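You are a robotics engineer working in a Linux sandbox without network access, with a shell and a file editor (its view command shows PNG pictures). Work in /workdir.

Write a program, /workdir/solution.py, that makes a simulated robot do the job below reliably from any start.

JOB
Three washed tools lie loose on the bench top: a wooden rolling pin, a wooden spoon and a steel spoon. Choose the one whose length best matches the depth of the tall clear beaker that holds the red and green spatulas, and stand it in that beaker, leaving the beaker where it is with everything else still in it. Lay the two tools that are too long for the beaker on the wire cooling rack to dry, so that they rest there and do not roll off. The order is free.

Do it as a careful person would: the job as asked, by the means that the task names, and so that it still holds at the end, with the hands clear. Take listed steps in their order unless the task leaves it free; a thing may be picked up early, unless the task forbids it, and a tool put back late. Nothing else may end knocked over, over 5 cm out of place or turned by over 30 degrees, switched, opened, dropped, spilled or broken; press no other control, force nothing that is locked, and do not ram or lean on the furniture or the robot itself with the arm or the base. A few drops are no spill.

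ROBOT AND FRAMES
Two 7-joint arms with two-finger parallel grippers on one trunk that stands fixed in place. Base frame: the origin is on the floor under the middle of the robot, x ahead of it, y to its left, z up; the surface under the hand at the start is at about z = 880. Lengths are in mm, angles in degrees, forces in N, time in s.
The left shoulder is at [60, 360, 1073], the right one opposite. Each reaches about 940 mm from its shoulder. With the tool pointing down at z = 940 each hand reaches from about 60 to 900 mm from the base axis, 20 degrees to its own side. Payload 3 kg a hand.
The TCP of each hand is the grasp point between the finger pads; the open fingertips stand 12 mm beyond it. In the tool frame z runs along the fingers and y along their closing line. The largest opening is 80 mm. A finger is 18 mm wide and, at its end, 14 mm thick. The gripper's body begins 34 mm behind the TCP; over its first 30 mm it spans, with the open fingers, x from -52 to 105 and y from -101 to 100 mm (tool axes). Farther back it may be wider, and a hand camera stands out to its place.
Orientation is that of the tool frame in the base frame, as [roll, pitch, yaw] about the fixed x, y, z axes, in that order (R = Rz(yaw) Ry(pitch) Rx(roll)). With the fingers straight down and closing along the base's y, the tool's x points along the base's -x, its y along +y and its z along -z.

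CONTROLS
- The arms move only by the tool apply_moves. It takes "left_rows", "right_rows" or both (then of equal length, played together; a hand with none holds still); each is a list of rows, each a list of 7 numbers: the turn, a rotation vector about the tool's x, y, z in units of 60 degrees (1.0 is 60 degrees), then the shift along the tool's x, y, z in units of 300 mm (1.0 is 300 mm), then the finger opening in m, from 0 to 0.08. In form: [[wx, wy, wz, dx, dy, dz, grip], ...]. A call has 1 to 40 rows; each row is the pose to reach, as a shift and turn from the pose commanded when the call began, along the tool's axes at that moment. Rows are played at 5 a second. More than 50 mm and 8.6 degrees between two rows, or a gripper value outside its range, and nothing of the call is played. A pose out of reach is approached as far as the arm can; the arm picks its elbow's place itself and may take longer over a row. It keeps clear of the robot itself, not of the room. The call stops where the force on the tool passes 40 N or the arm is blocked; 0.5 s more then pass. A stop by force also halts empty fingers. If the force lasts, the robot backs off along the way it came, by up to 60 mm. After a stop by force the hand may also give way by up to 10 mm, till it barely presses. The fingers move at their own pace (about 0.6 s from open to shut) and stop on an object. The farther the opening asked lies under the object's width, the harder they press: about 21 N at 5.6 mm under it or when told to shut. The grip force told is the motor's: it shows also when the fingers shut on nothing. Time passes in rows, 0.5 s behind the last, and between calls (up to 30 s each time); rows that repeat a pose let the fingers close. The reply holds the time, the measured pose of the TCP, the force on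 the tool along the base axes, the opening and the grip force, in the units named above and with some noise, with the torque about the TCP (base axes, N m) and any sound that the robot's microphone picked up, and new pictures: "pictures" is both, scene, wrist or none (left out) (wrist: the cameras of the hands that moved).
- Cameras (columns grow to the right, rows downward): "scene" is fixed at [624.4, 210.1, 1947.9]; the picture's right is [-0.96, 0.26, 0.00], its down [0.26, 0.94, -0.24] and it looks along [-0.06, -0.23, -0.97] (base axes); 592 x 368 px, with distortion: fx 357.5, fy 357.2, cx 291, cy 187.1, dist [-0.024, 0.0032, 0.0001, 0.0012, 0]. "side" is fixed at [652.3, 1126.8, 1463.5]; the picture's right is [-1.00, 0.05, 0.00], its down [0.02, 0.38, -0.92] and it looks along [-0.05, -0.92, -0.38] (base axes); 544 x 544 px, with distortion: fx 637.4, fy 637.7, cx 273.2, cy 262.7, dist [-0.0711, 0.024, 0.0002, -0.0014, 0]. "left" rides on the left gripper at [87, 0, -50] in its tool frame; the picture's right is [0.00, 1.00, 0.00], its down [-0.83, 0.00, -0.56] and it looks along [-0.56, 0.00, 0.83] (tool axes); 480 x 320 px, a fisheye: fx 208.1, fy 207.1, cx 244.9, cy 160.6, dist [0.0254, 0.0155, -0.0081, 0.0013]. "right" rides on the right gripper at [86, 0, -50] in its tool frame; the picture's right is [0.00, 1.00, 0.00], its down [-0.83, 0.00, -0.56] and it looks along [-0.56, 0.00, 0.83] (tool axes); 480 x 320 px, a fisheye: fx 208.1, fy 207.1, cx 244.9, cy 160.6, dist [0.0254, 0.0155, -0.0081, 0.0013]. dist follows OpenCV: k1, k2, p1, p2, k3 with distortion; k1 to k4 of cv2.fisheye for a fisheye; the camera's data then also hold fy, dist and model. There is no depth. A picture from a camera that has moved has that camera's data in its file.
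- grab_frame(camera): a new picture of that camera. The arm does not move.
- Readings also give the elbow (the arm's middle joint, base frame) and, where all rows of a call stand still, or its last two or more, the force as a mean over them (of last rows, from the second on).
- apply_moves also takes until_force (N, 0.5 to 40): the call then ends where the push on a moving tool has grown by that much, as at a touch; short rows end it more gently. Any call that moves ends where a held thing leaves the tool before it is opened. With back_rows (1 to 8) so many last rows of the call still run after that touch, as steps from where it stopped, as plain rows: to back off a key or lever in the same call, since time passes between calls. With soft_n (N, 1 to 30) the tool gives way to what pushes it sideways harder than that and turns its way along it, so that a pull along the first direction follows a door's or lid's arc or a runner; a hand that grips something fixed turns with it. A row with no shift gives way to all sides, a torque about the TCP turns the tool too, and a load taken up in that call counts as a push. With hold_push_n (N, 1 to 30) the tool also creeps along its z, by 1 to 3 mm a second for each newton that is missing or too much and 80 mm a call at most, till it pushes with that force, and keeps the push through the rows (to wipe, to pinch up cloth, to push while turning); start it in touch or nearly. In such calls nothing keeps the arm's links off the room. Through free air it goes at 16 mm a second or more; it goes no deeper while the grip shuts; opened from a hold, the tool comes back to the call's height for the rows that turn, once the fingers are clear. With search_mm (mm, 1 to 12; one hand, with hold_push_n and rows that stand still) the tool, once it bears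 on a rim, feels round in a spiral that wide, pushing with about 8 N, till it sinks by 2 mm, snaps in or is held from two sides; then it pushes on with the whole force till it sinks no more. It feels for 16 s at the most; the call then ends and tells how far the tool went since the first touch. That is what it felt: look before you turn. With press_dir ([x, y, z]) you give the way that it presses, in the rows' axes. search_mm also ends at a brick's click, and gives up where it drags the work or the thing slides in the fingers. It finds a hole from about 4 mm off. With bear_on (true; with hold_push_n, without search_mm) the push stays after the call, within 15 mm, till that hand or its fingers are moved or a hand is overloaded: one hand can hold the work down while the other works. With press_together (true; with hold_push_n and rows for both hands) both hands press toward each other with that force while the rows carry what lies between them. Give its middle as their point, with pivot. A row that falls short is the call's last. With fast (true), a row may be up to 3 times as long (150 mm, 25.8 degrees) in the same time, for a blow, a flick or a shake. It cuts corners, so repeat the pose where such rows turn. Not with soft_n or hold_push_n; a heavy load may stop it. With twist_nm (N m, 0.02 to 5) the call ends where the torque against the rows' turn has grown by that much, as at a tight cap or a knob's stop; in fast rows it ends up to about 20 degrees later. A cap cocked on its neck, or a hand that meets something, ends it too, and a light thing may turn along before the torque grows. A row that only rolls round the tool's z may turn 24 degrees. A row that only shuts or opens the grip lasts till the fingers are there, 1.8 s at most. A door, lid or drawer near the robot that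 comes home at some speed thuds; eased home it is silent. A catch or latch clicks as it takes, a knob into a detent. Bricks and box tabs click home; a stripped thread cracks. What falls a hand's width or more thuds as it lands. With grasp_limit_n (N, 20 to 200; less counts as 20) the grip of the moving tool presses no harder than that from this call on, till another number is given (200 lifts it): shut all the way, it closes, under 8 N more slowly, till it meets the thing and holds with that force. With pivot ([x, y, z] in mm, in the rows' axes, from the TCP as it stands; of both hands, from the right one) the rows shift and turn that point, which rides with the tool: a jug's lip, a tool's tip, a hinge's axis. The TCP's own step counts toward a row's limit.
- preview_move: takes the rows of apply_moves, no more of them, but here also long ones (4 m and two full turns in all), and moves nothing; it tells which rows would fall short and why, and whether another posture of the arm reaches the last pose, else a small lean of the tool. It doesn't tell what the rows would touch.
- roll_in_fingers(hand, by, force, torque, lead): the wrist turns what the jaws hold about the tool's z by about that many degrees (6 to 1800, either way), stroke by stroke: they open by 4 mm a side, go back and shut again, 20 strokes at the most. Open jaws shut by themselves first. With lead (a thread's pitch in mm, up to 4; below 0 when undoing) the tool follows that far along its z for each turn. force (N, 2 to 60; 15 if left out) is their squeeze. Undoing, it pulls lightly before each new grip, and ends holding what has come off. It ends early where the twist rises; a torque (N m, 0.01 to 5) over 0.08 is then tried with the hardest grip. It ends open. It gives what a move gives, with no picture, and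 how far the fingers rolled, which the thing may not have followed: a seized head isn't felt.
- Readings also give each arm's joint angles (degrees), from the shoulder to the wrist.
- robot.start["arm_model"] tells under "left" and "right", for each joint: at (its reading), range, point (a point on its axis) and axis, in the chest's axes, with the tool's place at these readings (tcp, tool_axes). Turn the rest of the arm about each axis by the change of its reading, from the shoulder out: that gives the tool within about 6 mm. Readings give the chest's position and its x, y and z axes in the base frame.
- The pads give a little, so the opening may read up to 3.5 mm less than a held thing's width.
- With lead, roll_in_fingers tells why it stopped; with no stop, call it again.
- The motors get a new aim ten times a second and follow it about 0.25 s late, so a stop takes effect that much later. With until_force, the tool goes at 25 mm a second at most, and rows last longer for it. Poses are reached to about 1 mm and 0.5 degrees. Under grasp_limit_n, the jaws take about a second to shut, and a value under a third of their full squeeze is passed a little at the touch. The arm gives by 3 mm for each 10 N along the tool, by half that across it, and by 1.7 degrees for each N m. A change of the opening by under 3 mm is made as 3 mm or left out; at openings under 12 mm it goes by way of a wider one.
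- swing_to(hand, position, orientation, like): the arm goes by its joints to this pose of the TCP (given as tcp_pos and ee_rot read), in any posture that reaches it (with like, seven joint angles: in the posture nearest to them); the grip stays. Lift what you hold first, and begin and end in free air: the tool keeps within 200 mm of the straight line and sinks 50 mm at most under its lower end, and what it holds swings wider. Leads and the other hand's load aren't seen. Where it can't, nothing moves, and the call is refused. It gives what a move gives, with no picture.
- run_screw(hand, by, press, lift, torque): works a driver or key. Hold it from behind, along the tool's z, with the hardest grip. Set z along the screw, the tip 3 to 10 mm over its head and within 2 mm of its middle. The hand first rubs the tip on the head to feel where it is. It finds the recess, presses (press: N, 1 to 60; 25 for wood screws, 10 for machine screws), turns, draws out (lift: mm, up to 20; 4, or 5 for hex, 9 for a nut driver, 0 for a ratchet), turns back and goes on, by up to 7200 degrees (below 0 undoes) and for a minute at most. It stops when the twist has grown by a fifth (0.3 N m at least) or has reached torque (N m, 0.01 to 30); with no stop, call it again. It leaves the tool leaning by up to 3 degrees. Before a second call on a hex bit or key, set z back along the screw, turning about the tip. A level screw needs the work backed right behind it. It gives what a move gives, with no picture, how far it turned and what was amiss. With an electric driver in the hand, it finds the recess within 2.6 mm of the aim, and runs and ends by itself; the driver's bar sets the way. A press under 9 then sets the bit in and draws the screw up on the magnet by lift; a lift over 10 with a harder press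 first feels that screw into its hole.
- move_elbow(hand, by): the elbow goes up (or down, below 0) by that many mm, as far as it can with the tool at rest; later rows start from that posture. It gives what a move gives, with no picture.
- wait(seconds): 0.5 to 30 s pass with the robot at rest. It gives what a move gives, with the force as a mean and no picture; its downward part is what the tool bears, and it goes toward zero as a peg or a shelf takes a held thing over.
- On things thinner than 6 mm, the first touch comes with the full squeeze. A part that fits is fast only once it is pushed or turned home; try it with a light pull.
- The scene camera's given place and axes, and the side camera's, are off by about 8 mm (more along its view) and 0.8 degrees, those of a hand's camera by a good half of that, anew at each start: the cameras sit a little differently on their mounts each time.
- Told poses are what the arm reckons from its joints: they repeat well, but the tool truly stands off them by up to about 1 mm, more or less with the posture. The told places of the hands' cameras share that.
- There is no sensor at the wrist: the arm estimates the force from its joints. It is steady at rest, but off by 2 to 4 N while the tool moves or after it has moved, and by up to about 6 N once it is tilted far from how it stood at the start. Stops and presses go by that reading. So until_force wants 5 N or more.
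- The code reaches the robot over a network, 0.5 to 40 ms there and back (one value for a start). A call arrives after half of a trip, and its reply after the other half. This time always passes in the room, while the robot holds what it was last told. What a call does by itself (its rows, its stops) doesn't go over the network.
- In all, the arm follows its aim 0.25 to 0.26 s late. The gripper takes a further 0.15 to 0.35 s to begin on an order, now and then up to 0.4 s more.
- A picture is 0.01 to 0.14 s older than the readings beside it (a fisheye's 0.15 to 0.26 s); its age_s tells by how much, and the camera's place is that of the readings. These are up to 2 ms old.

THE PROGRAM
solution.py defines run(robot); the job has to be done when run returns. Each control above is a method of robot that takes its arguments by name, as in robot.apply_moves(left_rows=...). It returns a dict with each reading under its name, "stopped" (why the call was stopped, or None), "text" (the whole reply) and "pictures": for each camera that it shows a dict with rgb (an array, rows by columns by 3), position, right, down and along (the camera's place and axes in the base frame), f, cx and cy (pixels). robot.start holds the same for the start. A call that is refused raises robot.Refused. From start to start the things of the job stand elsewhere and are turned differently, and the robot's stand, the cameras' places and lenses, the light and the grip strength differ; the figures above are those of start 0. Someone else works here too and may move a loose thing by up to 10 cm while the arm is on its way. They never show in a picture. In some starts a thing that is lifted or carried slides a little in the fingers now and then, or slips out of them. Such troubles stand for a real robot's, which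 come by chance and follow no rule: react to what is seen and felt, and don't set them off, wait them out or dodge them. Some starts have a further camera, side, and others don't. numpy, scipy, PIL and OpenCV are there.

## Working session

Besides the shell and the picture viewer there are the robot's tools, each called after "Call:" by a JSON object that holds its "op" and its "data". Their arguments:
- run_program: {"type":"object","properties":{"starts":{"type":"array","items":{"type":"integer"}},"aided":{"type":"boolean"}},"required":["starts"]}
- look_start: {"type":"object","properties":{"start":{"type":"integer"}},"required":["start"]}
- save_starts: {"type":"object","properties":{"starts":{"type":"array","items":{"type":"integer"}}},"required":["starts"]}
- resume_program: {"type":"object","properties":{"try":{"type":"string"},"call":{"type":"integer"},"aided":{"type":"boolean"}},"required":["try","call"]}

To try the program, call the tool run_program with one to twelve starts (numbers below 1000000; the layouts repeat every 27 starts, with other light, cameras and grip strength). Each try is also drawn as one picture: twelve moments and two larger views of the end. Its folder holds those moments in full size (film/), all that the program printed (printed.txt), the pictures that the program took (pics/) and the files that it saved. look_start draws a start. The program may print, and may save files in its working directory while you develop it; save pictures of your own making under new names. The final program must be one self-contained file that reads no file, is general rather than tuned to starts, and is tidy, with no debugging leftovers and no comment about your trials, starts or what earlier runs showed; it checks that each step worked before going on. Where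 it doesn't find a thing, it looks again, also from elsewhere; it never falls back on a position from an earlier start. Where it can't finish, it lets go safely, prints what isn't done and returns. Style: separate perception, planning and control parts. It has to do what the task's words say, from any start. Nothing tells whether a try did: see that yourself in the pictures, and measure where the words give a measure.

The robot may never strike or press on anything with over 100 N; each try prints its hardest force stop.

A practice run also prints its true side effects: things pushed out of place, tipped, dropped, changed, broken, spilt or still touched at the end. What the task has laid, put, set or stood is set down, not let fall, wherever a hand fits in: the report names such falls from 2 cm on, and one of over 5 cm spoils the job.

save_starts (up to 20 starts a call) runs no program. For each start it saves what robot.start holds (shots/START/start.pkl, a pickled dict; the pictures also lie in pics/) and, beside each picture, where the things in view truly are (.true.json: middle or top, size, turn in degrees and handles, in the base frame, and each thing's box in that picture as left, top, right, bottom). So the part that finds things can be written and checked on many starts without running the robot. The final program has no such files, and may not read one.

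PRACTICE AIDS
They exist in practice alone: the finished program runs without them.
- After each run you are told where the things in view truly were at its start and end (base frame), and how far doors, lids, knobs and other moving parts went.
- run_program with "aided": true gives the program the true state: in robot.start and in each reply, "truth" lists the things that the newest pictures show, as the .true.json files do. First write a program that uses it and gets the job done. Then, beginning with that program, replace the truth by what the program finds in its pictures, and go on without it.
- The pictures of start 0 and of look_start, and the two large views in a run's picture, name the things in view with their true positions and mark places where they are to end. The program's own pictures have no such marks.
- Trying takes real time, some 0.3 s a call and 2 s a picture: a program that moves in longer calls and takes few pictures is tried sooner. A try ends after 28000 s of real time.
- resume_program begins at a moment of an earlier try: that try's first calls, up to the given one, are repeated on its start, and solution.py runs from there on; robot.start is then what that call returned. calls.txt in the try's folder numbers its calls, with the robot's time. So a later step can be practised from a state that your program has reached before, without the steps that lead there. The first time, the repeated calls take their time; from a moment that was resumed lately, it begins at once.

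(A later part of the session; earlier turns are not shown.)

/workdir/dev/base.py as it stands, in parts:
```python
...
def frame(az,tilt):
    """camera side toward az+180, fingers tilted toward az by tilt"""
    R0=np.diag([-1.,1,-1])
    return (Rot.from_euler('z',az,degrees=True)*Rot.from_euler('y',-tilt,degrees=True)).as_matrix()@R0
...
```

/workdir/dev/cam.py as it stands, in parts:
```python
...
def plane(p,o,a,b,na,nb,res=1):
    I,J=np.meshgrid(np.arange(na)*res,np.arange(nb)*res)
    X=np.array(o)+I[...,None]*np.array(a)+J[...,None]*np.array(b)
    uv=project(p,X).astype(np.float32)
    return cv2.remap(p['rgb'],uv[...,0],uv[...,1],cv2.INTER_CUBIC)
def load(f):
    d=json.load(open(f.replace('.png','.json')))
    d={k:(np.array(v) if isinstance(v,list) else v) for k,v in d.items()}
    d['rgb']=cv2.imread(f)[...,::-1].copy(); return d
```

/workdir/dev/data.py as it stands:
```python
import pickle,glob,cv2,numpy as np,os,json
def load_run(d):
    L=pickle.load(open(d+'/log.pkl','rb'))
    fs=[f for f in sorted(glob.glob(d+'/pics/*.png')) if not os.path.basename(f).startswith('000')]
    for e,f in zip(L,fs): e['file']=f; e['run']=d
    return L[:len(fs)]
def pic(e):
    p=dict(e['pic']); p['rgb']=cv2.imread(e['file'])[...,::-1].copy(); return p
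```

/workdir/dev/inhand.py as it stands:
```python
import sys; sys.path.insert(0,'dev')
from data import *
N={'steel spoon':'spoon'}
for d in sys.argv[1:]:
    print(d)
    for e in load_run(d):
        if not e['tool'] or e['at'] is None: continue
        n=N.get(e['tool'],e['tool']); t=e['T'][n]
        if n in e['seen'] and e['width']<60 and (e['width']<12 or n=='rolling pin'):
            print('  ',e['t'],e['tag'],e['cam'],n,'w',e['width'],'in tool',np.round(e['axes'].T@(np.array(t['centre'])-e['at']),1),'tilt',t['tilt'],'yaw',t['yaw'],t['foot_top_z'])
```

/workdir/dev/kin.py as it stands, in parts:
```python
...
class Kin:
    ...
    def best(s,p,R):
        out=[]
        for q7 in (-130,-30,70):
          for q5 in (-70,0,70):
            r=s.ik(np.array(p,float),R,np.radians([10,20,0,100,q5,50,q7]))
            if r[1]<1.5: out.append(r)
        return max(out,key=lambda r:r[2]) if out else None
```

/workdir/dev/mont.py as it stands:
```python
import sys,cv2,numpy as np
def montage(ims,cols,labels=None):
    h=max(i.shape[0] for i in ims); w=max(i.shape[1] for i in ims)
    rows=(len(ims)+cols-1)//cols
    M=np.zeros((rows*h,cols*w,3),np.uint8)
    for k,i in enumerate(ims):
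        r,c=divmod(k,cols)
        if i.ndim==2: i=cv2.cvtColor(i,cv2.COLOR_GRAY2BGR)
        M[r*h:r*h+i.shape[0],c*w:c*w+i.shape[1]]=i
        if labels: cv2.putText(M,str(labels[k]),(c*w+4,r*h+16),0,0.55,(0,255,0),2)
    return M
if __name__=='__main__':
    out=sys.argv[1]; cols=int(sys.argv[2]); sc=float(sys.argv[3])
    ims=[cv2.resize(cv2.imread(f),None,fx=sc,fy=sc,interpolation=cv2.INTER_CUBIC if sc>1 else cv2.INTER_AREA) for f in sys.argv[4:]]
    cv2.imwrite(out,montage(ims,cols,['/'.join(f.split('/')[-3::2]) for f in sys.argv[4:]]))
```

Call:
{"op": "run_program", "data": {"starts": [1,2,9,3,14,20,26,19], "aided": true}}

```text
start 1: the program ran to its end; ended at 181 s after 158 calls; force stops 0; side effects: none; picture: runs/010_start1/film.png
truly, at the start (base frame, mm): spoon middle [340.0, -125.0, 889.0], turned 91.0 degrees; beaker top [890.0, 203.0, 884.0], turned -90.0 degrees; rolling pin middle [415.0, -410.0, 908.0], turned 6.0 degrees; rack top [790.0, -220.0, 898.0], turned -90.0 degrees; wooden spoon middle [388.0, -288.0, 888.0], turned 177.0 degrees; raw croissant middle [476.0, 114.0, 907.0]; raw croissant middle [686.0, 98.0, 908.0]; raw croissant middle [573.0, 221.0, 908.0]; raw croissant middle [410.0, 245.0, 909.0]; large baking tray middle [486.0, 239.0, 893.0], turned 1.0 degrees; stiff baking liner middle [486.0, 239.0, 882.0], turned 1.0 degrees; raw croissant middle [503.0, 360.0, 907.0]
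truly, at the end (base frame, mm): spoon middle [867.0, 203.0, 975.0], turned -33.0 degrees; beaker top [890.0, 203.0, 884.0], turned -90.0 degrees; rolling pin middle [797.0, -220.0, 926.0], turned 90.0 degrees; rack top [789.0, -220.0, 898.0], turned -90.0 degrees; wooden spoon middle [717.0, -221.0, 906.0], turned -90.0 degrees; raw croissant middle [573.0, 221.0, 908.0]; raw croissant middle [503.0, 360.0, 907.0]; raw croissant middle [664.0, 364.0, 911.0]; large baking tray middle [486.0, 239.0, 893.0], turned 1.0 degrees; raw croissant middle [410.0, 245.0, 909.0]; stiff baking liner middle [486.0, 239.0, 882.0], turned 1.0 degrees; raw croissant middle [476.0, 114.0, 907.0]; raw croissant middle [686.0, 98.0, 908.0]; spatula middle [866.0, 235.0, 1008.0], turned -60.0 degrees
truly, parts that move: oven temperature dial turns from 0 (shut) to 260 (open) degrees: 0 at the start, 0 to 0 on the way, 0 at the end
moved wooden spoon 100 True 43
wooden spoon: 127.8 pick the right hand fell short

start 2: the program ran to its end; ended at 181 s after 165 calls; force stops 0; side effects: none; picture: runs/010_start2/film.png
truly, at the start (base frame, mm): spoon middle [395.0, -13.0, 889.0], turned 14.0 degrees; beaker top [890.0, 303.0, 884.0], turned -90.0 degrees; rolling pin middle [455.0, -303.0, 908.0], turned -90.0 degrees; rack top [759.0, -143.0, 898.0], turned 107.0 degrees; wooden spoon middle [284.0, -257.0, 888.0], turned -129.0 degrees; raw croissant middle [476.0, 214.0, 907.0]; cooling rack middle [759.0, -143.0, 889.0], turned 107.0 degrees; raw croissant middle [686.0, 198.0, 908.0]; raw croissant middle [573.0, 321.0, 908.0]; mouldy bun middle [924.0, -451.0, 898.0]; raw croissant middle [410.0, 344.0, 909.0]; large baking tray middle [487.0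, 339.0, 893.0], turned 1.0 degrees; stiff baking liner middle [487.0, 339.0, 882.0], turned 1.0 degrees
truly, at the end (base frame, mm): spoon middle [838.0, 303.0, 1049.0], turned -26.0 degrees; beaker top [890.0, 303.0, 884.0], turned -90.0 degrees; rolling pin middle [767.0, -141.0, 926.0], turned -73.0 degrees; rack top [759.0, -143.0, 898.0], turned 107.0 degrees; wooden spoon middle [686.0, -166.0, 906.0], turned -73.0 degrees; raw croissant middle [573.0, 321.0, 908.0]; raw croissant middle [476.0, 214.0, 907.0]; raw croissant middle [686.0, 198.0, 908.0]; large baking tray middle [487.0, 339.0, 893.0], turned 1.0 degrees; raw croissant middle [410.0, 344.0, 909.0]; stiff baking liner middle [487.0, 339.0, 882.0], turned 1.0 degrees; raw croissant middle [503.0, 460.0, 907.0]; spatula middle [866.0, 335.0, 1008.0], turned -60.0 degrees; raw croissant middle [665.0, 464.0, 911.0]
truly, parts that move: oven temperature dial turns from 0 (shut) to 260 (open) degrees: 0 at the start, 0 to 0 on the way, 0 at the end
steel spoon: it met something in the beaker
Not done: the steel spoon is not in its place.

start 9: the program ran to its end; ended at 271 s after 261 calls; force stops 0; side effects: pin on the floor; picture: runs/010_start9/film.png
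truly, at the start (base frame, mm): spoon middle [574.0, -130.0, 889.0], turned -166.0 degrees; beaker top [940.0, 203.0, 884.0], turned -90.0 degrees; rolling pin middle [543.0, -559.0, 908.0], turned -174.0 degrees; rack top [840.0, -220.0, 898.0], turned -90.0 degrees; wooden spoon middle [404.0, -159.0, 888.0], turned 80.0 degrees; raw croissant middle [736.0, 98.0, 908.0]; raw croissant middle [526.0, 114.0, 907.0]; raw croissant middle [623.0, 221.0, 908.0]; large baking tray middle [537.0, 239.0, 893.0], turned 1.0 degrees; stiff baking liner middle [537.0, 239.0, 882.0], turned 1.0 degrees; raw croissant middle [460.0, 244.0, 909.0]; spatula middle [916.0, 235.0, 1008.0], turned -60.0 degrees; raw croissant middle [553.0, 360.0, 907.0]; raw croissant middle [715.0, 364.0, 911.0]; spatula middle [961.0, 170.0, 1008.0], turned 122.0 degrees; tool beaker middle [940.0, 203.0, 966.0], turned -90.0 degrees
truly, at the end (base frame, mm): spoon middle [916.0, 193.0, 976.0], turned -2.0 degrees; beaker top [940.0, 203.0, 884.0], turned -90.0 degrees; rolling pin middle [778.0, -126.0, 28.0], turned 175.0 degrees; rack top [840.0, -220.0, 898.0], turned -90.0 degrees; wooden spoon middle [765.0, -219.0, 906.0], turned 90.0 degrees; raw croissant middle [623.0, 221.0, 908.0]; raw croissant middle [553.0, 360.0, 907.0]; raw croissant middle [460.0, 244.0, 909.0]; large baking tray middle [537.0, 239.0, 893.0], turned 1.0 degrees; stiff baking liner middle [537.0, 239.0, 882.0], turned 1.0 degrees; raw croissant middle [526.0, 114.0, 907.0]; raw croissant middle [715.0, 364.0, 911.0]; raw croissant middle [736.0, 98.0, 908.0]; raw croissant middle [342.0, 388.0, 908.0]
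truly, parts that move: oven temperature dial turns from 0 (shut) to 260 (open) degrees: 0 at the start, 0 to 0 on the way, 0 at the end
steel spoon: 27.2 hand_over the held thing left the tool
steel spoon: the fingers shut to 0.0 mm
wooden spoon: 137.5 lay_on_rack the held thing left the tool
wooden spoon: 164.1 lay_on_rack the held thing left the tool
wooden spoon: 191.4 lay_on_rack the held thing left the tool
rolling pin: 250.6 lay_on_rack the held thing left the tool
rolling pin: no grasp is in reach
Not done: the rolling pin is not in its place.

start 3: the program ran to its end; ended at 229 s after 228 calls; force stops 0; side effects: none; picture: runs/010_start3/film.png
truly, at the start (base frame, mm): spoon middle [450.0, 55.0, 889.0], turned -90.0 degrees; beaker top [890.0, 353.0, 884.0], turned -90.0 degrees; rolling pin middle [455.0, -253.0, 908.0], turned -90.0 degrees; rack top [754.0, -123.0, 898.0], turned -73.0 degrees; wooden spoon middle [400.0, -12.0, 888.0], turned -90.0 degrees; raw croissant middle [686.0, 248.0, 908.0]; raw croissant middle [476.0, 264.0, 907.0]; raw croissant middle [573.0, 371.0, 908.0]; large baking tray middle [486.0, 389.0, 893.0], turned 1.0 degrees; stiff baking liner middle [486.0, 389.0, 882.0], turned 1.0 degrees; spatula middle [866.0, 385.0, 1008.0], turned -60.0 degrees; raw croissant middle [410.0, 395.0, 909.0]; spatula middle [911.0, 320.0, 1008.0], turned 122.0 degrees; tool beaker middle [890.0, 353.0, 966.0], turned -90.0 degrees; bowl scraper middle [891.0, 352.0, 938.0], turned 32.0 degrees; raw croissant middle [664.0, 514.0, 911.0]
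truly, at the end (base frame, mm): spoon middle [457.0, 92.0, 901.0], turned -99.0 degrees; beaker top [890.0, 353.0, 884.0], turned -90.0 degrees; rolling pin middle [455.0, -253.0, 908.0], turned -90.0 degrees; rack top [754.0, -123.0, 898.0], turned -73.0 degrees; wooden spoon middle [400.0, -12.0, 888.0], turned -90.0 degrees; cooling rack middle [754.0, -123.0, 889.0], turned -73.0 degrees; raw croissant middle [476.0, 264.0, 907.0]; raw croissant middle [573.0, 371.0, 908.0]; raw croissant middle [686.0, 248.0, 908.0]; large baking tray middle [486.0, 389.0, 893.0], turned 1.0 degrees; raw croissant middle [410.0, 395.0, 909.0]; stiff baking liner middle [486.0, 389.0, 882.0], turned 1.0 degrees; spatula middle [866.0, 385.0, 1008.0], turned -60.0 degrees; raw croissant middle [503.0, 510.0, 907.0]; mouldy bun middle [924.0, -401.0, 898.0]
steel spoon: 25.2 pick the held thing left the tool
steel spoon: 51.4 hand_over the held thing left the tool
steel spoon: the fingers shut to 0.0 mm
steel spoon: the fingers shut to 0.0 mm
steel spoon: the fingers shut to 0.0 mm
steel spoon: the fingers shut to 0.0 mm
steel spoon: the fingers shut to 0.0 mm
steel spoon: the fingers shut to 0.0 mm
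steel spoon: the fingers shut to 0.0 mm
Not done: the steel spoon is not in its place.
Not done: the wooden spoon is not in its place.
Not done: the rolling pin is not in its place.

start 14: the program ran to its end; ended at 164 s after 141 calls; force stops 0; side effects: none; picture: runs/010_start14/film.png
truly, at the start (base frame, mm): spoon middle [286.0, -113.0, 889.0], turned -57.0 degrees; beaker top [890.0, 253.0, 884.0], turned -90.0 degrees; rolling pin middle [455.0, -353.0, 908.0], turned -90.0 degrees; rack top [739.0, -321.0, 898.0], turned 4.0 degrees; wooden spoon middle [400.0, -112.0, 888.0], turned -90.0 degrees; raw croissant middle [476.0, 164.0, 907.0]; cooling rack middle [739.0, -321.0, 889.0], turned 4.0 degrees; raw croissant middle [410.0, 295.0, 909.0]; large baking tray middle [486.0, 289.0, 893.0], turned 1.0 degrees; stiff baking liner middle [486.0, 289.0, 882.0], turned 1.0 degrees; raw croissant middle [573.0, 271.0, 908.0]
truly, at the end (base frame, mm): spoon middle [867.0, 254.0, 975.0], turned -38.0 degrees; beaker top [890.0, 253.0, 884.0], turned -90.0 degrees; rolling pin middle [740.0, -328.0, 926.0], turned -176.0 degrees; rack top [739.0, -321.0, 898.0], turned 4.0 degrees; wooden spoon middle [734.0, -244.0, 906.0], turned -176.0 degrees; raw croissant middle [573.0, 271.0, 908.0]; raw croissant middle [476.0, 164.0, 907.0]; large baking tray middle [486.0, 289.0, 893.0], turned 1.0 degrees; raw croissant middle [410.0, 295.0, 909.0]; raw croissant middle [503.0, 410.0, 907.0]; stiff baking liner middle [486.0, 289.0, 882.0], turned 1.0 degrees; raw croissant middle [686.0, 148.0, 908.0]; raw croissant middle [664.0, 414.0, 911.0]; spatula middle [866.0, 285.0, 1008.0], turned -60.0 degrees
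truly, parts that move: oven temperature dial turns from 0 (shut) to 260 (open) degrees: 0 at the start, 0 to 0 on the way, 0 at the end
moved wooden spoon 79 True 30

start 20: the program ran to its end; ended at 271 s after 260 calls; force stops 0; side effects: none; picture: runs/010_start20/film.png
truly, at the start (base frame, mm): spoon middle [450.0, 155.0, 889.0], turned -90.0 degrees; beaker top [890.0, 453.0, 884.0], turned -90.0 degrees; rolling pin middle [595.0, -242.0, 908.0], turned -178.0 degrees; rack top [723.0, -20.0, 898.0], turned 176.0 degrees; wooden spoon middle [291.0, -41.0, 888.0], turned -124.0 degrees; raw croissant middle [476.0, 364.0, 907.0]; raw croissant middle [686.0, 348.0, 908.0]; cooling rack middle [723.0, -20.0, 889.0], turned 176.0 degrees; raw croissant middle [573.0, 471.0, 908.0]; large baking tray middle [487.0, 489.0, 893.0], turned 1.0 degrees; stiff baking liner middle [487.0, 489.0, 882.0], turned 1.0 degrees; raw croissant middle [410.0, 494.0, 909.0]; spatula middle [866.0, 485.0, 1008.0], turned -60.0 degrees; mouldy bun middle [924.0, -301.0, 898.0]; spatula middle [911.0, 420.0, 1008.0], turned 122.0 degrees; raw croissant middle [503.0, 610.0, 907.0]
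truly, at the end (base frame, mm): spoon middle [564.0, 21.0, 907.0], turned -85.0 degrees; beaker top [890.0, 453.0, 884.0], turned -90.0 degrees; rolling pin middle [596.0, -245.0, 908.0], turned -177.0 degrees; rack top [723.0, -24.0, 898.0], turned 176.0 degrees; wooden spoon middle [754.0, 53.0, 906.0], turned 176.0 degrees; cooling rack middle [723.0, -24.0, 889.0], turned 176.0 degrees; raw croissant middle [476.0, 364.0, 907.0]; raw croissant middle [686.0, 348.0, 908.0]; mouldy bun middle [924.0, -301.0, 898.0]; raw croissant middle [573.0, 471.0, 908.0]
truly, parts that move: oven temperature dial turns from 0 (shut) to 260 (open) degrees: 0 at the start, 0 to 0 on the way, 0 at the end
moved spoon 72 True 10
steel spoon: 47.4 hand_over the arm was blocked (hand on something outside)
rolling pin: no place on the rack is in reach
rolling pin: no place on the rack is in reach
rolling pin: no place on the rack is in reach
rolling pin: no place on the rack is in reach
rolling pin: no place on the rack is in reach
rolling pin: no place on the rack is in reach
rolling pin: no place on the rack is in reach
Not done: the steel spoon is not in its place.
Not done: the rolling pin is not in its place.

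start 26: the program ran to its end; ended at 199 s after 179 calls; force stops 0; side effects: none; picture: runs/010_start26/film.png
truly, at the start (base frame, mm): spoon middle [542.0, -74.0, 889.0], turned -88.0 degrees; beaker top [890.0, 253.0, 884.0], turned -90.0 degrees; rolling pin middle [455.0, -353.0, 908.0], turned -90.0 degrees; rack top [821.0, -244.0, 898.0], turned 93.0 degrees; wooden spoon middle [367.0, -311.0, 888.0], turned -93.0 degrees; raw croissant middle [476.0, 164.0, 907.0]; raw croissant middle [686.0, 148.0, 908.0]; raw croissant middle [573.0, 271.0, 908.0]; large baking tray middle [486.0, 289.0, 893.0], turned 1.0 degrees; stiff baking liner middle [486.0, 289.0, 882.0], turned 1.0 degrees; raw croissant middle [410.0, 295.0, 909.0]
truly, at the end (base frame, mm): spoon middle [868.0, 234.0, 977.0], turned 35.0 degrees; beaker top [890.0, 253.0, 884.0], turned -90.0 degrees; rolling pin middle [833.0, -242.0, 926.0], turned -87.0 degrees; rack top [821.0, -244.0, 898.0], turned 93.0 degrees; wooden spoon middle [745.0, -248.0, 906.0], turned -87.0 degrees; raw croissant middle [573.0, 271.0, 908.0]; raw croissant middle [476.0, 164.0, 907.0]; large baking tray middle [486.0, 289.0, 893.0], turned 1.0 degrees; raw croissant middle [410.0, 295.0, 909.0]; raw croissant middle [503.0, 410.0, 907.0]; stiff baking liner middle [486.0, 289.0, 882.0], turned 1.0 degrees; raw croissant middle [686.0, 148.0, 908.0]; raw croissant middle [664.0, 414.0, 911.0]; spatula middle [866.0, 285.0, 1008.0], turned -60.0 degrees
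truly, parts that move: oven temperature dial turns from 0 (shut) to 260 (open) degrees: 0 at the start, 0 to 0 on the way, 0 at the end
rolling pin: 93.3 lay_on_rack the held thing left the tool
wooden spoon: 118.1 pick the held thing left the tool

start 19: the program ran to its end; ended at 193 s after 169 calls; force stops 0; side effects: none; picture: runs/010_start19/film.png
truly, at the start (base frame, mm): spoon middle [287.0, -28.0, 889.0], turned 54.0 degrees; beaker top [890.0, 353.0, 884.0], turned -90.0 degrees; rolling pin middle [366.0, -288.0, 908.0], turned -179.0 degrees; rack top [850.0, -112.0, 898.0], turned 93.0 degrees; wooden spoon middle [472.0, -5.0, 888.0], turned 104.0 degrees; raw croissant middle [476.0, 264.0, 907.0]; raw croissant middle [686.0, 248.0, 908.0]; raw croissant middle [573.0, 371.0, 908.0]; large baking tray middle [486.0, 389.0, 893.0], turned 1.0 degrees; stiff baking liner middle [486.0, 389.0, 882.0], turned 1.0 degrees; raw croissant middle [410.0, 395.0, 909.0]; raw croissant middle [503.0, 510.0, 907.0]; spatula middle [866.0, 385.0, 1008.0], turned -60.0 degrees; raw croissant middle [664.0, 514.0, 911.0]; spatula middle [911.0, 320.0, 1008.0], turned 122.0 degrees; tool beaker middle [890.0, 353.0, 966.0], turned -90.0 degrees
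truly, at the end (base frame, mm): spoon middle [868.0, 355.0, 975.0], turned -35.0 degrees; beaker top [890.0, 353.0, 884.0], turned -90.0 degrees; rolling pin middle [877.0, -112.0, 926.0], turned -87.0 degrees; rack top [850.0, -112.0, 898.0], turned 93.0 degrees; wooden spoon middle [776.0, -116.0, 906.0], turned 93.0 degrees; raw croissant middle [476.0, 264.0, 907.0]; raw croissant middle [573.0, 371.0, 908.0]; raw croissant middle [686.0, 248.0, 908.0]; large baking tray middle [486.0, 389.0, 893.0], turned 1.0 degrees; raw croissant middle [410.0, 395.0, 909.0]; stiff baking liner middle [486.0, 389.0, 882.0], turned 1.0 degrees; spatula middle [866.0, 385.0, 1008.0], turned -60.0 degrees; raw croissant middle [503.0, 510.0, 907.0]
truly, parts that move: oven temperature dial turns from 0 (shut) to 260 (open) degrees: 0 at the start, 0 to 0 on the way, 0 at the end
moved spoon 65 True 10
```

```bash
cd /workdir; cat > dev/tr.sh <<'E'
# usage: tr.sh run t0 t1
awk -v a=$2 -v b=$3 '$1>=a && $1<=b' /workdir/runs/$1/trace.txt | sed 's/stopped in row//; s/  */ /g; s/\[ /[/g; s/the force on the tool changed by as much.*/TOUCH/' | cut -c1-${4:-190}
E
sh dev/tr.sh 010_start9 246 251; echo; sh dev/tr.sh 010_start2 78 98; echo; sh dev/tr.sh 010_start20 30 50; echo; sh dev/tr.sh 010_start1 120 128; python3 dev/inhand.py runs/010_start2 | grep lower; python3 - <<'E'
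import sys; sys.path.insert(0,'dev')
from data import *
from mont import montage
L=load_run('runs/010_start2')
S=[e for e in L if e['tag']=='lower_into_beaker'][1:4]
ims=[cv2.imread(e['file']) for e in S]
L=load_run('runs/010_start3'); ims+=[cv2.imread([e for e in L if e['tag']=='pick'][-3]['file'])]
print([ (e['t'],e['T']['spoon']['centre'],e['T']['spoon']['tilt'],e['T']['spoon']['foot_top_z']) for e in L if e['tag']=='pick'][-3:])
import glob
print(sorted(glob.glob('runs/010_start20/film/*')))
ims+=[cv2.resize(cv2.imread(sorted(glob.glob('runs/010_start20/film/*png'))[2]),(480,320))]
cv2.imwrite('/tmp/m.png',montage(ims,3))
E
```

```text
248.7 pick right [543 -559 930] 6 0 0 err [0.3 0.3 -0.9] q [5 8 -27 132 6 40 -32] el [182 -387 1375] F [-0.2, -1.1, -5.9] w 55.1 
250.6 lay_on_rack right [600 -220 958] 90 0 0 err [-41. -246.4 0.6] q [11 3 -23 133 2 44 -19] el [156 -374 1385] F [0.3, 0.1, -1.1] w 0.0 6 (right hand): the held thing left the tool; the co

78.1 hand_over right [580 -110 1155] 90 90 0 err [0. 0.4 -0.1] q [-52 6 60 125 90 81 -128] el [163 -378 1382] F [-1.0, 1.7, 3.2] w 30.2 
80.8 lower_into_beaker left [763 224 1217] 32 57 0 err [0.4 -0.2 -1.7] q [-2 12 22 98 -66 49 86] el [199 335 1367] F [-2.1, 0.0, 0.2] w 2.4 
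83.2 lower_into_beaker left [856 270 1248] 32 63 0 err [-0.5 -0.2 0.3] q [-1 26 18 77 -72 48 81] el [268 340 1324] F [-0.9, -0.1, 1.6] w 2.7 
86.7 lower_into_beaker left [865 275 1181] 32 60 0 err [0.5 -0.6 -0.3] q [-2 29 16 79 -72 44 84] el [282 343 1312] F [-1.1, 1.0, 0.4] w 2.4 
89.0 lower_into_beaker left [872 288 1056] 32 57 0 err [-4.9 -7.9 98.3] q [-2 30 15 80 -73 43 85] el [288 345 1306] F [-0.1, -0.3, 2.1] w 2.4 9 (left hand): TOUCH
91.8 let_go left [824 253 1185] 32 59 0 err [0. -0.4 -0.4] q [0 22 17 88 -71 46 87] el [251 338 1337] F [-1.5, 0.2, 2.4] w 22.4 
92.7 let_go left [824 253 1185] 32 59 0 err [0. -0.2 0.1] q [-1 22 17 89 -71 45 87] el [250 338 1338] F [-1.5, 0.4, 1.9] w 22.4 
93.8 let_go right [580 -170 1155] 90 90 0 err [-0.5 0. -0.3] q [-56 5 56 126 86 88 -128] el [158 -385 1383] F [0.3, 0.7, 2.7] w 30.2 
94.7 let_go right [580 -170 1155] 90 90 0 err [0.5 0.2 -0.1] q [-56 6 56 125 86 88 -129] el [159 -386 1383] F [-0.2, 1.2, 2.5] w 30.2 
97.1 let_go left [560 260 1270] 0 10 0 err [-0.3 -0.7 0.7] q [-7 -16 16 108 3 77 8] el [54 336 1399] F [1.1, -2.2, 1.9] w 22.4 

30.0 pick right [430 80 914] 90 0 0 err [-0.6 -0.1 0. ] q [29 18 22 122 -10 42 -33] el [195 -252 1350] F [0.7, 0.3, -1.3] w 6.0 
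35.7 hand_over right [580 -80 1095] 90 90 0 err [0.1 -0.3 -0.6] q [-4 10 14 125 95 82 -135] el [195 -350 1370] F [-0.2, -1.1, -3.4] w 6.0 
38.9 hand_over left [537 -74 1211] 0 52 0 err [2.1 1.3 -1.3] q [18 -1 30 112 -56 44 82] el [108 301 1391] F [0.5, 0.3, 2.3] w 40.0 
40.8 hand_over left [580 -74 1177] 0 52 0 err [-0.2 -0.1 -0.7] q [18 6 28 109 -62 42 85] el [147 291 1380] F [0.2, 0.6, 1.3] w 40.0 
46.0 hand_over right [580 -120 1095] 90 90 0 err [-0.2 0.5 0.1] q [-7 9 12 126 92 86 -135] el [191 -359 1372] F [0.8, 0.7, -3.5] w 30.1 
47.4 hand_over right [580 -190 1155] 90 90 0 err [-4.1 8.7 -3. ] q [-11 3 8 126 87 93 -129] el [159 -369 1384] F [1.2, -3.3, -2.3] w 30.1 4 (right hand): the arm was blocked (hand on somethi

120.1 pick right [328 -285 1044] -3 0 0 err [-0.4 0.1 0.9] q [9 -51 6 166 6 66 14] el [-134 -382 1335] F [0.4, 0.1, -0.4] w 40.2 
121.8 pick right [373 -287 932] -3 0 0 err [-1.2 -0.7 -0.2] q [7 -27 7 169 5 38 12] el [-9 -358 1392] F [0.5, -1.0, -0.4] w 40.2 
123.0 pick right [373 -287 992] -3 0 0 err [0.6 0.4 -0.1] q [7 -35 6 164 5 51 12] el [-56 -365 1378] F [0.8, -0.2, -0.5] w 40.2 
124.6 pick right [282 -367 1044] -6 0 0 err [-1. 0.6 -0.5] q [0 -67 -1 173 -1 74 6] el [-200 -361 1271] F [1.3, 0.0, -0.8] w 40.2 
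126.5 pick right [327 -371 932] -6 0 0 err [0.6 -0.6 0.2] q [43 -60 -59 173 -56 64 42] el [-79 -584 1266] F [0.7, -0.7, 0.6] w 40.2 
127.8 pick right [327 -371 900] -6 0 0 err [-0.2 0.4 17.5] q [44 -59 -63 174 -60 62 44] el [-70 -587 1269] F [0.7, -0.3, -0.5] w 40.2 the right hand fell short
   80.8 lower_into_beaker left spoon w 2.4 in tool [53.8  0.5 42.4] tilt 96 yaw 81.0 [1051.0, 1243.0]
   83.2 lower_into_beaker left spoon w 2.7 in tool [54.2  0.  42.1] tilt 96 yaw 58.0 [1084.0, 1278.0]
   86.7 lower_into_beaker left spoon w 2.4 in tool [53.4  0.1 42.8] tilt 95 yaw 66.0 [1016.0, 1210.0]
   89.0 lower_into_beaker left spoon w 2.4 in tool [54.2  0.5 42.4] tilt 96 yaw 72.0 [990.0, 1183.0]
[(209.2, [457.0, 92.0, 901.0], 18, [870.0, 932.0]), (210.5, [457.0, 92.0, 901.0], 18, [870.0, 932.0]), (214.2, [457.0, 92.0, 901.0], 18, [870.0, 932.0])]
['runs/010_start20/film/00_0s.png', 'runs/010_start20/film/01_18s.png', 'runs/010_start20/film/02_35s.png', 'runs/010_start20/film/03_60s.png', 'runs/010_start20/film/04_82s.png', 'runs/010_start20/film/05_101s.png', 'runs/010_start20/film/06_121s.png', 'runs/010_start20/film/07_147s.png', 'runs/010_start20/film/08_174s.png', 'runs/010_start20/film/09_209s.png', 'runs/010_start20/film/10_234s.png', 'runs/010_start20/film/11_271s.png']
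```

View /tmp/m.png

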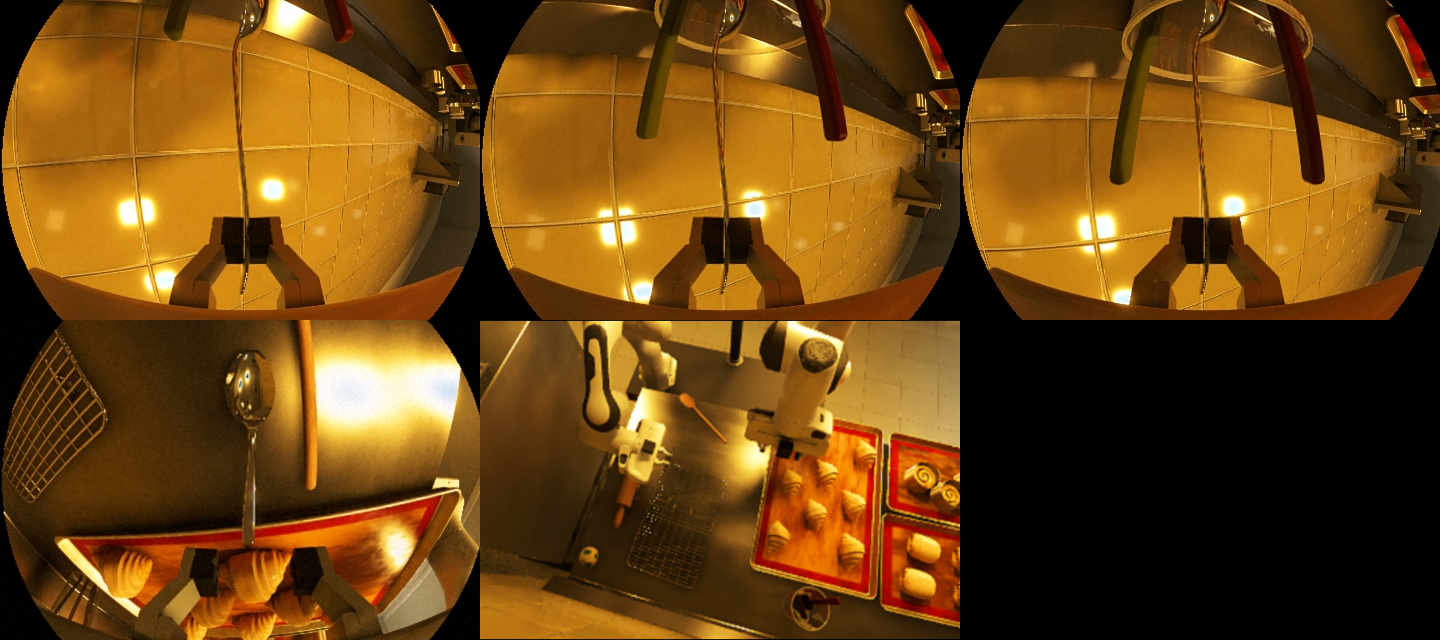

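```bash
cd /workdir; grep -n " 24[6-9]\.\| 25[0-2]\." runs/010_start9/calls.txt | tr '\n' ';'; cat > solution.py <<'E'
def run(robot):
    for k in range(14):
        r=robot.grab_frame(camera='scene')
        print([(t['centre'],t['yaw']) for t in r['truth'] if t['name']=='rolling pin'],end=' ')
        robot.wait(seconds=0.5)
E
python3 - <<'E'
import sys,glob; sys.path.insert(0,'dev')
from data import *
for d in sorted(glob.glob('runs/01*'))+['runs/008_start0','runs/009_start5']:
    L=load_run(d); o=[]
    for e in L:
        if 'bowl scraper' in e['seen']:
            t=e['T']['bowl scraper']; b=e['T']['beaker']['top']; dd=np.subtract(t['centre'],b)
            x=(round(dd[0]*.848+dd[1]*.53),round(-dd[0]*.53+dd[1]*.848),t['yaw'],t['tilt'],t['foot_top_z'][1])
            if x not in o: o.append(x)
    print(d,o)
E
```

```text
234:234 247.4 s apply_moves;235:235 248.7 s apply_moves;236:236 248.8 s grab_frame;237:237 249.0 s preview_move;238:238 250.6 s apply_moves;239:239 251.7 s apply_moves;240:240 252.7 s apply_moves;runs/010_start1 [(0, -1, 32.0, 90, 992.0), (1, 15, 32.0, 73, 988.0), (0, 15, 32.0, 73, 988.0)]
runs/010_start14 [(0, -1, 32.0, 90, 992.0), (1, 15, 32.0, 73, 988.0), (0, 15, 32.0, 73, 988.0)]
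runs/010_start19 [(0, -1, 32.0, 90, 992.0), (0, 15, 32.0, 73, 988.0)]
runs/010_start2 [(0, -1, 32.0, 90, 992.0)]
runs/010_start20 [(0, -1, 32.0, 90, 992.0)]
runs/010_start26 [(0, -1, 32.0, 90, 992.0), (0, 15, 32.0, 73, 988.0)]
runs/010_start3 [(0, -1, 32.0, 90, 992.0)]
runs/010_start9 [(0, -1, 32.0, 90, 992.0), (0, 14, 32.0, 73, 988.0)]
runs/008_start0 [(0, -1, 32.0, 90, 992.0), (1, -1, 31.0, 90, 992.0), (-1, 3, 35.0, 86, 992.0)]
runs/009_start5 [(0, -1, 32.0, 90, 992.0), (1, 16, 32.0, 74, 988.0), (1, 16, 32.0, 74, 989.0)]
```

Call:
{"op": "resume_program", "data": {"try": "010_start9", "call": 238, "aided": true}}

```text
start 9: the program ran to its end; ended at 266 s after 28 calls; force stops 0; side effects: pin on the floor; picture: runs/011_start9/film.png
truly, at the start (base frame, mm): spoon middle [574.0, -130.0, 889.0], turned -166.0 degrees; beaker top [940.0, 203.0, 884.0], turned -90.0 degrees; rolling pin middle [543.0, -559.0, 908.0], turned -174.0 degrees; rack top [840.0, -220.0, 898.0], turned -90.0 degrees; wooden spoon middle [404.0, -159.0, 888.0], turned 80.0 degrees; raw croissant middle [736.0, 98.0, 908.0]; raw croissant middle [526.0, 114.0, 907.0]; raw croissant middle [623.0, 221.0, 908.0]; large baking tray middle [537.0, 239.0, 893.0], turned 1.0 degrees; stiff baking liner middle [537.0, 239.0, 882.0], turned 1.0 degrees; raw croissant middle [460.0, 244.0, 909.0]; spatula middle [916.0, 235.0, 1008.0], turned -60.0 degrees; raw croissant middle [553.0, 360.0, 907.0]; raw croissant middle [715.0, 364.0, 911.0]; spatula middle [961.0, 170.0, 1008.0], turned 122.0 degrees; tool beaker middle [940.0, 203.0, 966.0], turned -90.0 degrees
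truly, at the end (base frame, mm): spoon middle [916.0, 193.0, 976.0], turned -2.0 degrees; beaker top [940.0, 203.0, 884.0], turned -90.0 degrees; rolling pin middle [778.0, -126.0, 28.0], turned 175.0 degrees; rack top [840.0, -220.0, 898.0], turned -90.0 degrees; wooden spoon middle [765.0, -219.0, 906.0], turned 90.0 degrees; raw croissant middle [623.0, 221.0, 908.0]; raw croissant middle [553.0, 360.0, 907.0]; raw croissant middle [460.0, 244.0, 909.0]; cooling rack middle [840.0, -220.0, 889.0], turned -90.0 degrees; large baking tray middle [537.0, 239.0, 893.0], turned 1.0 degrees; stiff baking liner middle [537.0, 239.0, 882.0], turned 1.0 degrees; raw croissant middle [526.0, 114.0, 907.0]; raw croissant middle [715.0, 364.0, 911.0]; oven temperature dial middle [338.0, -805.0, 884.0], turned to 0.0 degrees (shut 0.0, open 260.0); mouldy bun middle [974.0, -551.0, 898.0]; raw croissant middle [736.0, 98.0, 908.0]
truly, parts that move: oven temperature dial turns from 0 (shut) to 260 (open) degrees: 0 at the start, 0 to 0 on the way, 0 at the end
[([556.0, -581.0, 908.0], -175.0)] [([728.0, -620.0, 57.0], 173.0)] [([751.0, -430.0, 28.0], 175.0)] [([764.0, -285.0, 28.0], 175.0)] [([773.0, -186.0, 28.0], 175.0)] [([777.0, -134.0, 28.0], 175.0)] [([778.0, -126.0, 28.0], 175.0)] [([778.0, -126.0, 28.0], 175.0)] [([778.0, -126.0, 28.0], 175.0)] [([778.0, -126.0, 28.0], 175.0)] [([778.0, -126.0, 28.0], 175.0)] [([778.0, -126.0, 28.0], 175.0)] [([778.0, -126.0, 28.0], 175.0)] [([778.0, -126.0, 28.0], 175.0)]
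```

```bash
cd /workdir; python3 - <<'E'
import sys,pickle,numpy as np; sys.path.insert(0,'dev')
from kin import *; from base import frame
st=pickle.load(open('shots/0/start.pkl','rb'))
print(st['arm_model']['right']['range']); K=Kin(st,'right')
for d in (200,230,260,300,350,400):
    o=[]
    for z in (894,1040):
      for t in (0,-10,-20):
        r=K.best([60+d*.9,-360+d*.43,z],frame(25,t)); o.append('%s'%('--' if r is None else '%d/%d/m%d'%(np.degrees(r[0][1]),np.degrees(r[0][3]),r[2])))
    print(d,o)
E
grep " pick " runs/010_start2/trace.txt | tail -10 | head -5 | sed 's/  */ /g' | cut -c1-150;  grep " pick " runs/010_start14/trace.txt | head -3 | sed 's/  */ /g' | cut -c1-150; python3 - <<'E'
import sys; sys.path.insert(0,'/workdir/dev')
from data import *
for d,n in (('010_start26','rolling pin'),('009_start5','rolling pin'),('010_start9','wooden spoon'),('010_start9','spoon'),('010_start3','spoon'),('009_start5','spoon')):
    o=[]
    for e in load_run('/workdir/runs/'+d):
        if e['tag']=='survey' and n in e['seen']:
            t=e['T'][n]; x=tuple(int(v) for v in (*t['centre'],t['yaw'],t['tilt']))
            if x not in o: o.append(x)
    print(d,n,o)
E
```

```text
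[[-164.0, 164.0], [-99.0, 99.0], [-164.0, 164.0], [6.0, 174.0], [-164.0, 164.0], [-33.0, 179.0], [-209.0, 119.0]]
200 ['--', '--', '--', '--', '-65/168/m5', '-55/163/m10']
230 ['--', '--', '-28/171/m2', '-68/170/m3', '-57/165/m8', '-47/160/m13']
260 ['--', '-30/172/m1', '-20/166/m7', '-60/167/m6', '-50/161/m12', '-40/155/m18']
300 ['-28/172/m1', '-19/166/m7', '-12/160/m13', '-49/162/m11', '-39/156/m17', '-31/150/m23']
350 ['-14/164/m9', '-10/158/m15', '-4/151/m22', '-36/155/m18', '-28/148/m25', '-20/142/m31']
400 ['-5/156/m17', '-2/149/m24', '2/141/m32', '-25/148/m25', '-18/140/m33', '-11/133/m40']
110.7 pick right [ 265 -280 1044] 51 0 0 err [-0. 0.9 0.4] q [ 18 -67 3 172 3 75 -32] el [-189 -438 1270] F [0.5, -0.8, 0.5] w 40.2 
112.7 pick right [ 293 -245 932] 51 0 0 err [-1.3 -0.4 0. ] q [-24 -73 66 173 64 76 -69] el [-177 -172 1196] F [1.5, -0.6, 0.1] w 40.2 
114.9 pick right [ 293 -245 900] 51 0 0 err [ 1.2 -0.2 0.3] q [-28 -78 77 174 76 79 -73] el [-172 -146 1156] F [1.3, 1.0, 0.2] w 40.2 
116.4 pick right [ 293 -245 894] 51 0 0 err [-0.1 0.2 -0.1] q [-29 -80 79 174 78 81 -73] el [-171 -141 1145] F [1.4, 0.6, 0.9] w 40.2 
119.4 pick right [ 293 -245 914] 51 0 0 err [-0.3 -0.7 0.2] q [-28 -82 74 174 74 83 -73] el [-176 -144 1140] F [1.8, -0.3, -0.9] w 10.5 
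19.6 pick right [ 289 -118 1014] 123 0 0 err [-0.3 0.4 -0.3] q [ 32 -36 15 161 11 55 -85] el [ -55 -406 1375] F [0.7, 0.6, 1.1] w 33.6 
20.9 pick right [ 289 -118 934] 123 0 0 err [ 0.7 -0.4 0.3] q [ 31 -25 18 166 13 38 -85] el [ -7 -370 1392] F [1.0, 0.0, 1.0] w 33.6 
23.1 pick right [ 289 -118 900] 123 0 0 err [-0.3 0.7 0. ] q [ 30 -18 20 168 12 30 -85] el [ 24 -349 1397] F [0.3, -0.6, 1.3] w 33.6 
010_start26 rolling pin [(455, -353, 908, -90, 0), (563, -271, 908, -90, 0), (833, -242, 926, -87, 0)]
009_start5 rolling pin [(577, -501, 908, -2, 0), (578, -470, 908, -1, 52), (855, -226, 926, 98, 128)]
010_start9 wooden spoon [(404, -159, 888, 80, 0), (403, -161, 888, 80, 13), (472, -185, 888, 78, 13), (603, -223, 888, 82, 0), (765, -219, 906, 90, 0)]
010_start9 spoon [(574, -130, 889, -166, 0), (621, -108, 896, -160, 19), (635, -98, 889, -140, 0), (916, 193, 976, -2, 82)]
010_start3 spoon [(450, 55, 889, -90, 0), (448, 60, 889, -90, 4), (457, 92, 901, -99, 18)]
009_start5 spoon [(359, -226, 889, 6, 0), (378, -157, 889, 91, 17), (377, -158, 889, 93, 17), (377, -162, 889, 96, 17), (379, -162, 889, 107, 17), (410, -199, 889, 112, 0), (917, 234, 977, 39, 91)]
```

```bash
cd /workdir; python3 - <<'E'
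import sys; sys.path.insert(0,'dev')
from data import *; from cam import *; from mont import montage
ims=[]
for r in ('010_start3','010_start9','010_start19'):
    L=load_run('runs/'+r)
    for e in L[:4]:
        p=pic(e); im=plane(p,[1080,400,890],[0,-1,0],[-1,0,0],360,310,3)
        ims.append(im[...,::-1])
cv2.imwrite('/tmp/m.png',montage(ims,4))
E
```

```text
(no output)
```

View /tmp/m.png

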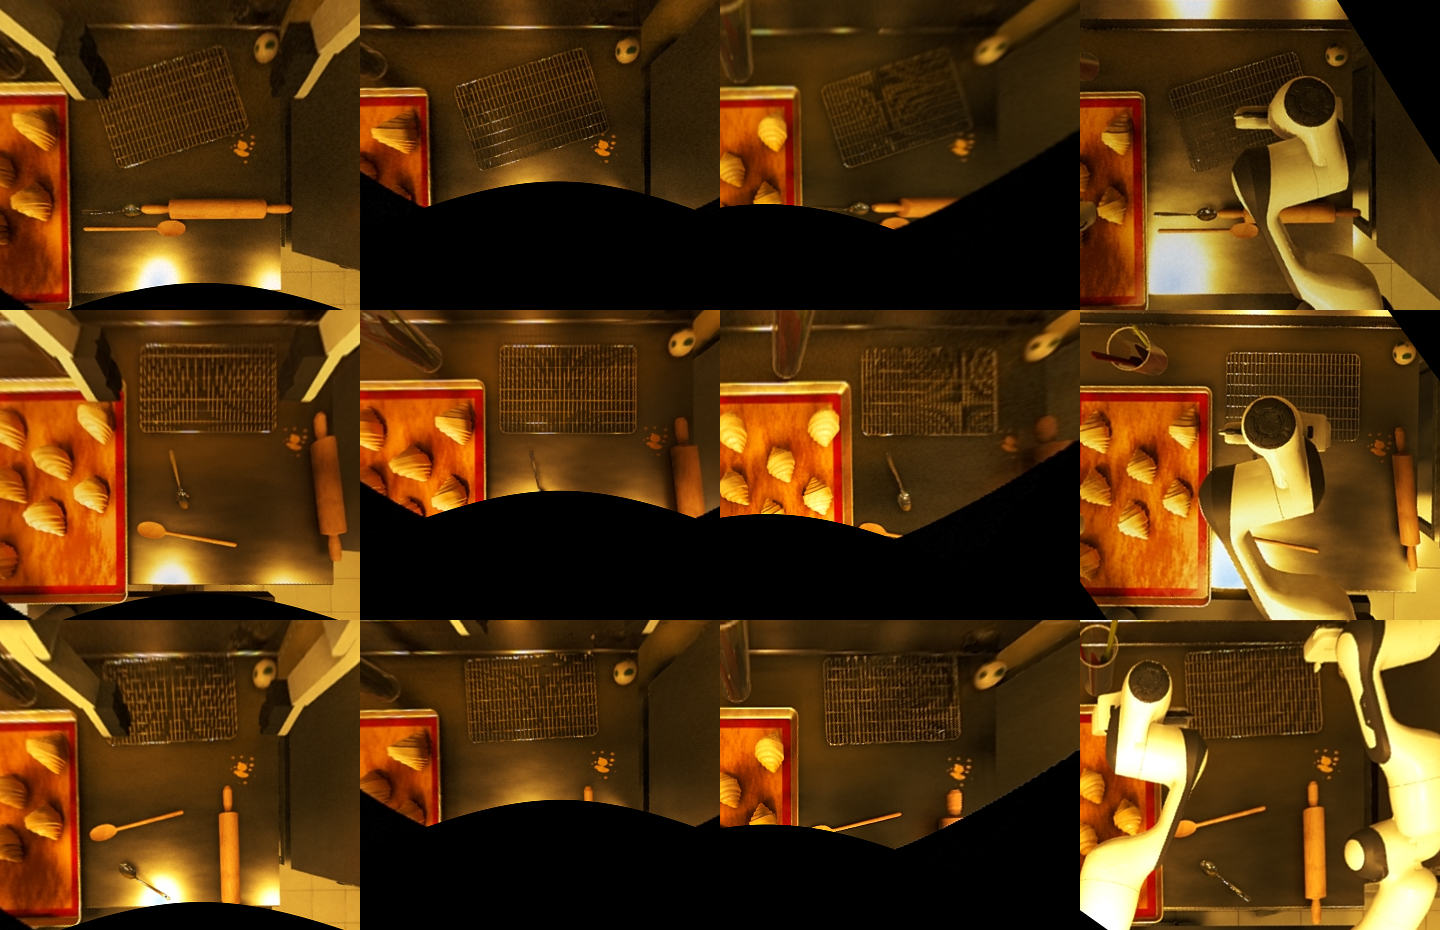

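```bash
cd /workdir; python3 - <<'E'
import sys; sys.path.insert(0,'dev')
from data import *; from cam import *; from mont import montage
ims=[]
for r,i in (('010_start3',0),('010_start9',0),('010_start19',0),('010_start26',0)):
    L=load_run('runs/'+r); e=L[i]
    p=pic(e); im=plane(p,[1080,400,890],[0,-1,0],[-1,0,0],360,310,3).astype(np.float32)
    b=cv2.GaussianBlur(im,(0,0),0.8)
    red=(b[...,0]-b[...,1])/(b[...,0]+b[...,1]+20)
    g=np.log(p['rgb'][...,:2].mean(-1).astype(np.float32)+25)
    d=np.abs(cv2.GaussianBlur(g,(0,0),0.7)-cv2.medianBlur(cv2.GaussianBlur(g,(0,0),0.7),5))
    d=np.abs(cv2.GaussianBlur(g,(0,0),0.8)-cv2.GaussianBlur(g,(0,0),1.8))
    q=dict(p,rgb=d); en=cv2.GaussianBlur(plane(q,[1080,400,890],[0,-1,0],[-1,0,0],360,310,3),(0,0),1)
    print(np.median(d))
    ims+=[np.clip(red*700,0,255).astype(np.uint8),np.clip(en/(en+0.02)*255,0,255).astype(np.uint8)]
cv2.imwrite('/tmp/m.png',montage(ims,4))
E
```

```text
0.012330532
0.007716298
0.0070738792
0.009898305
```

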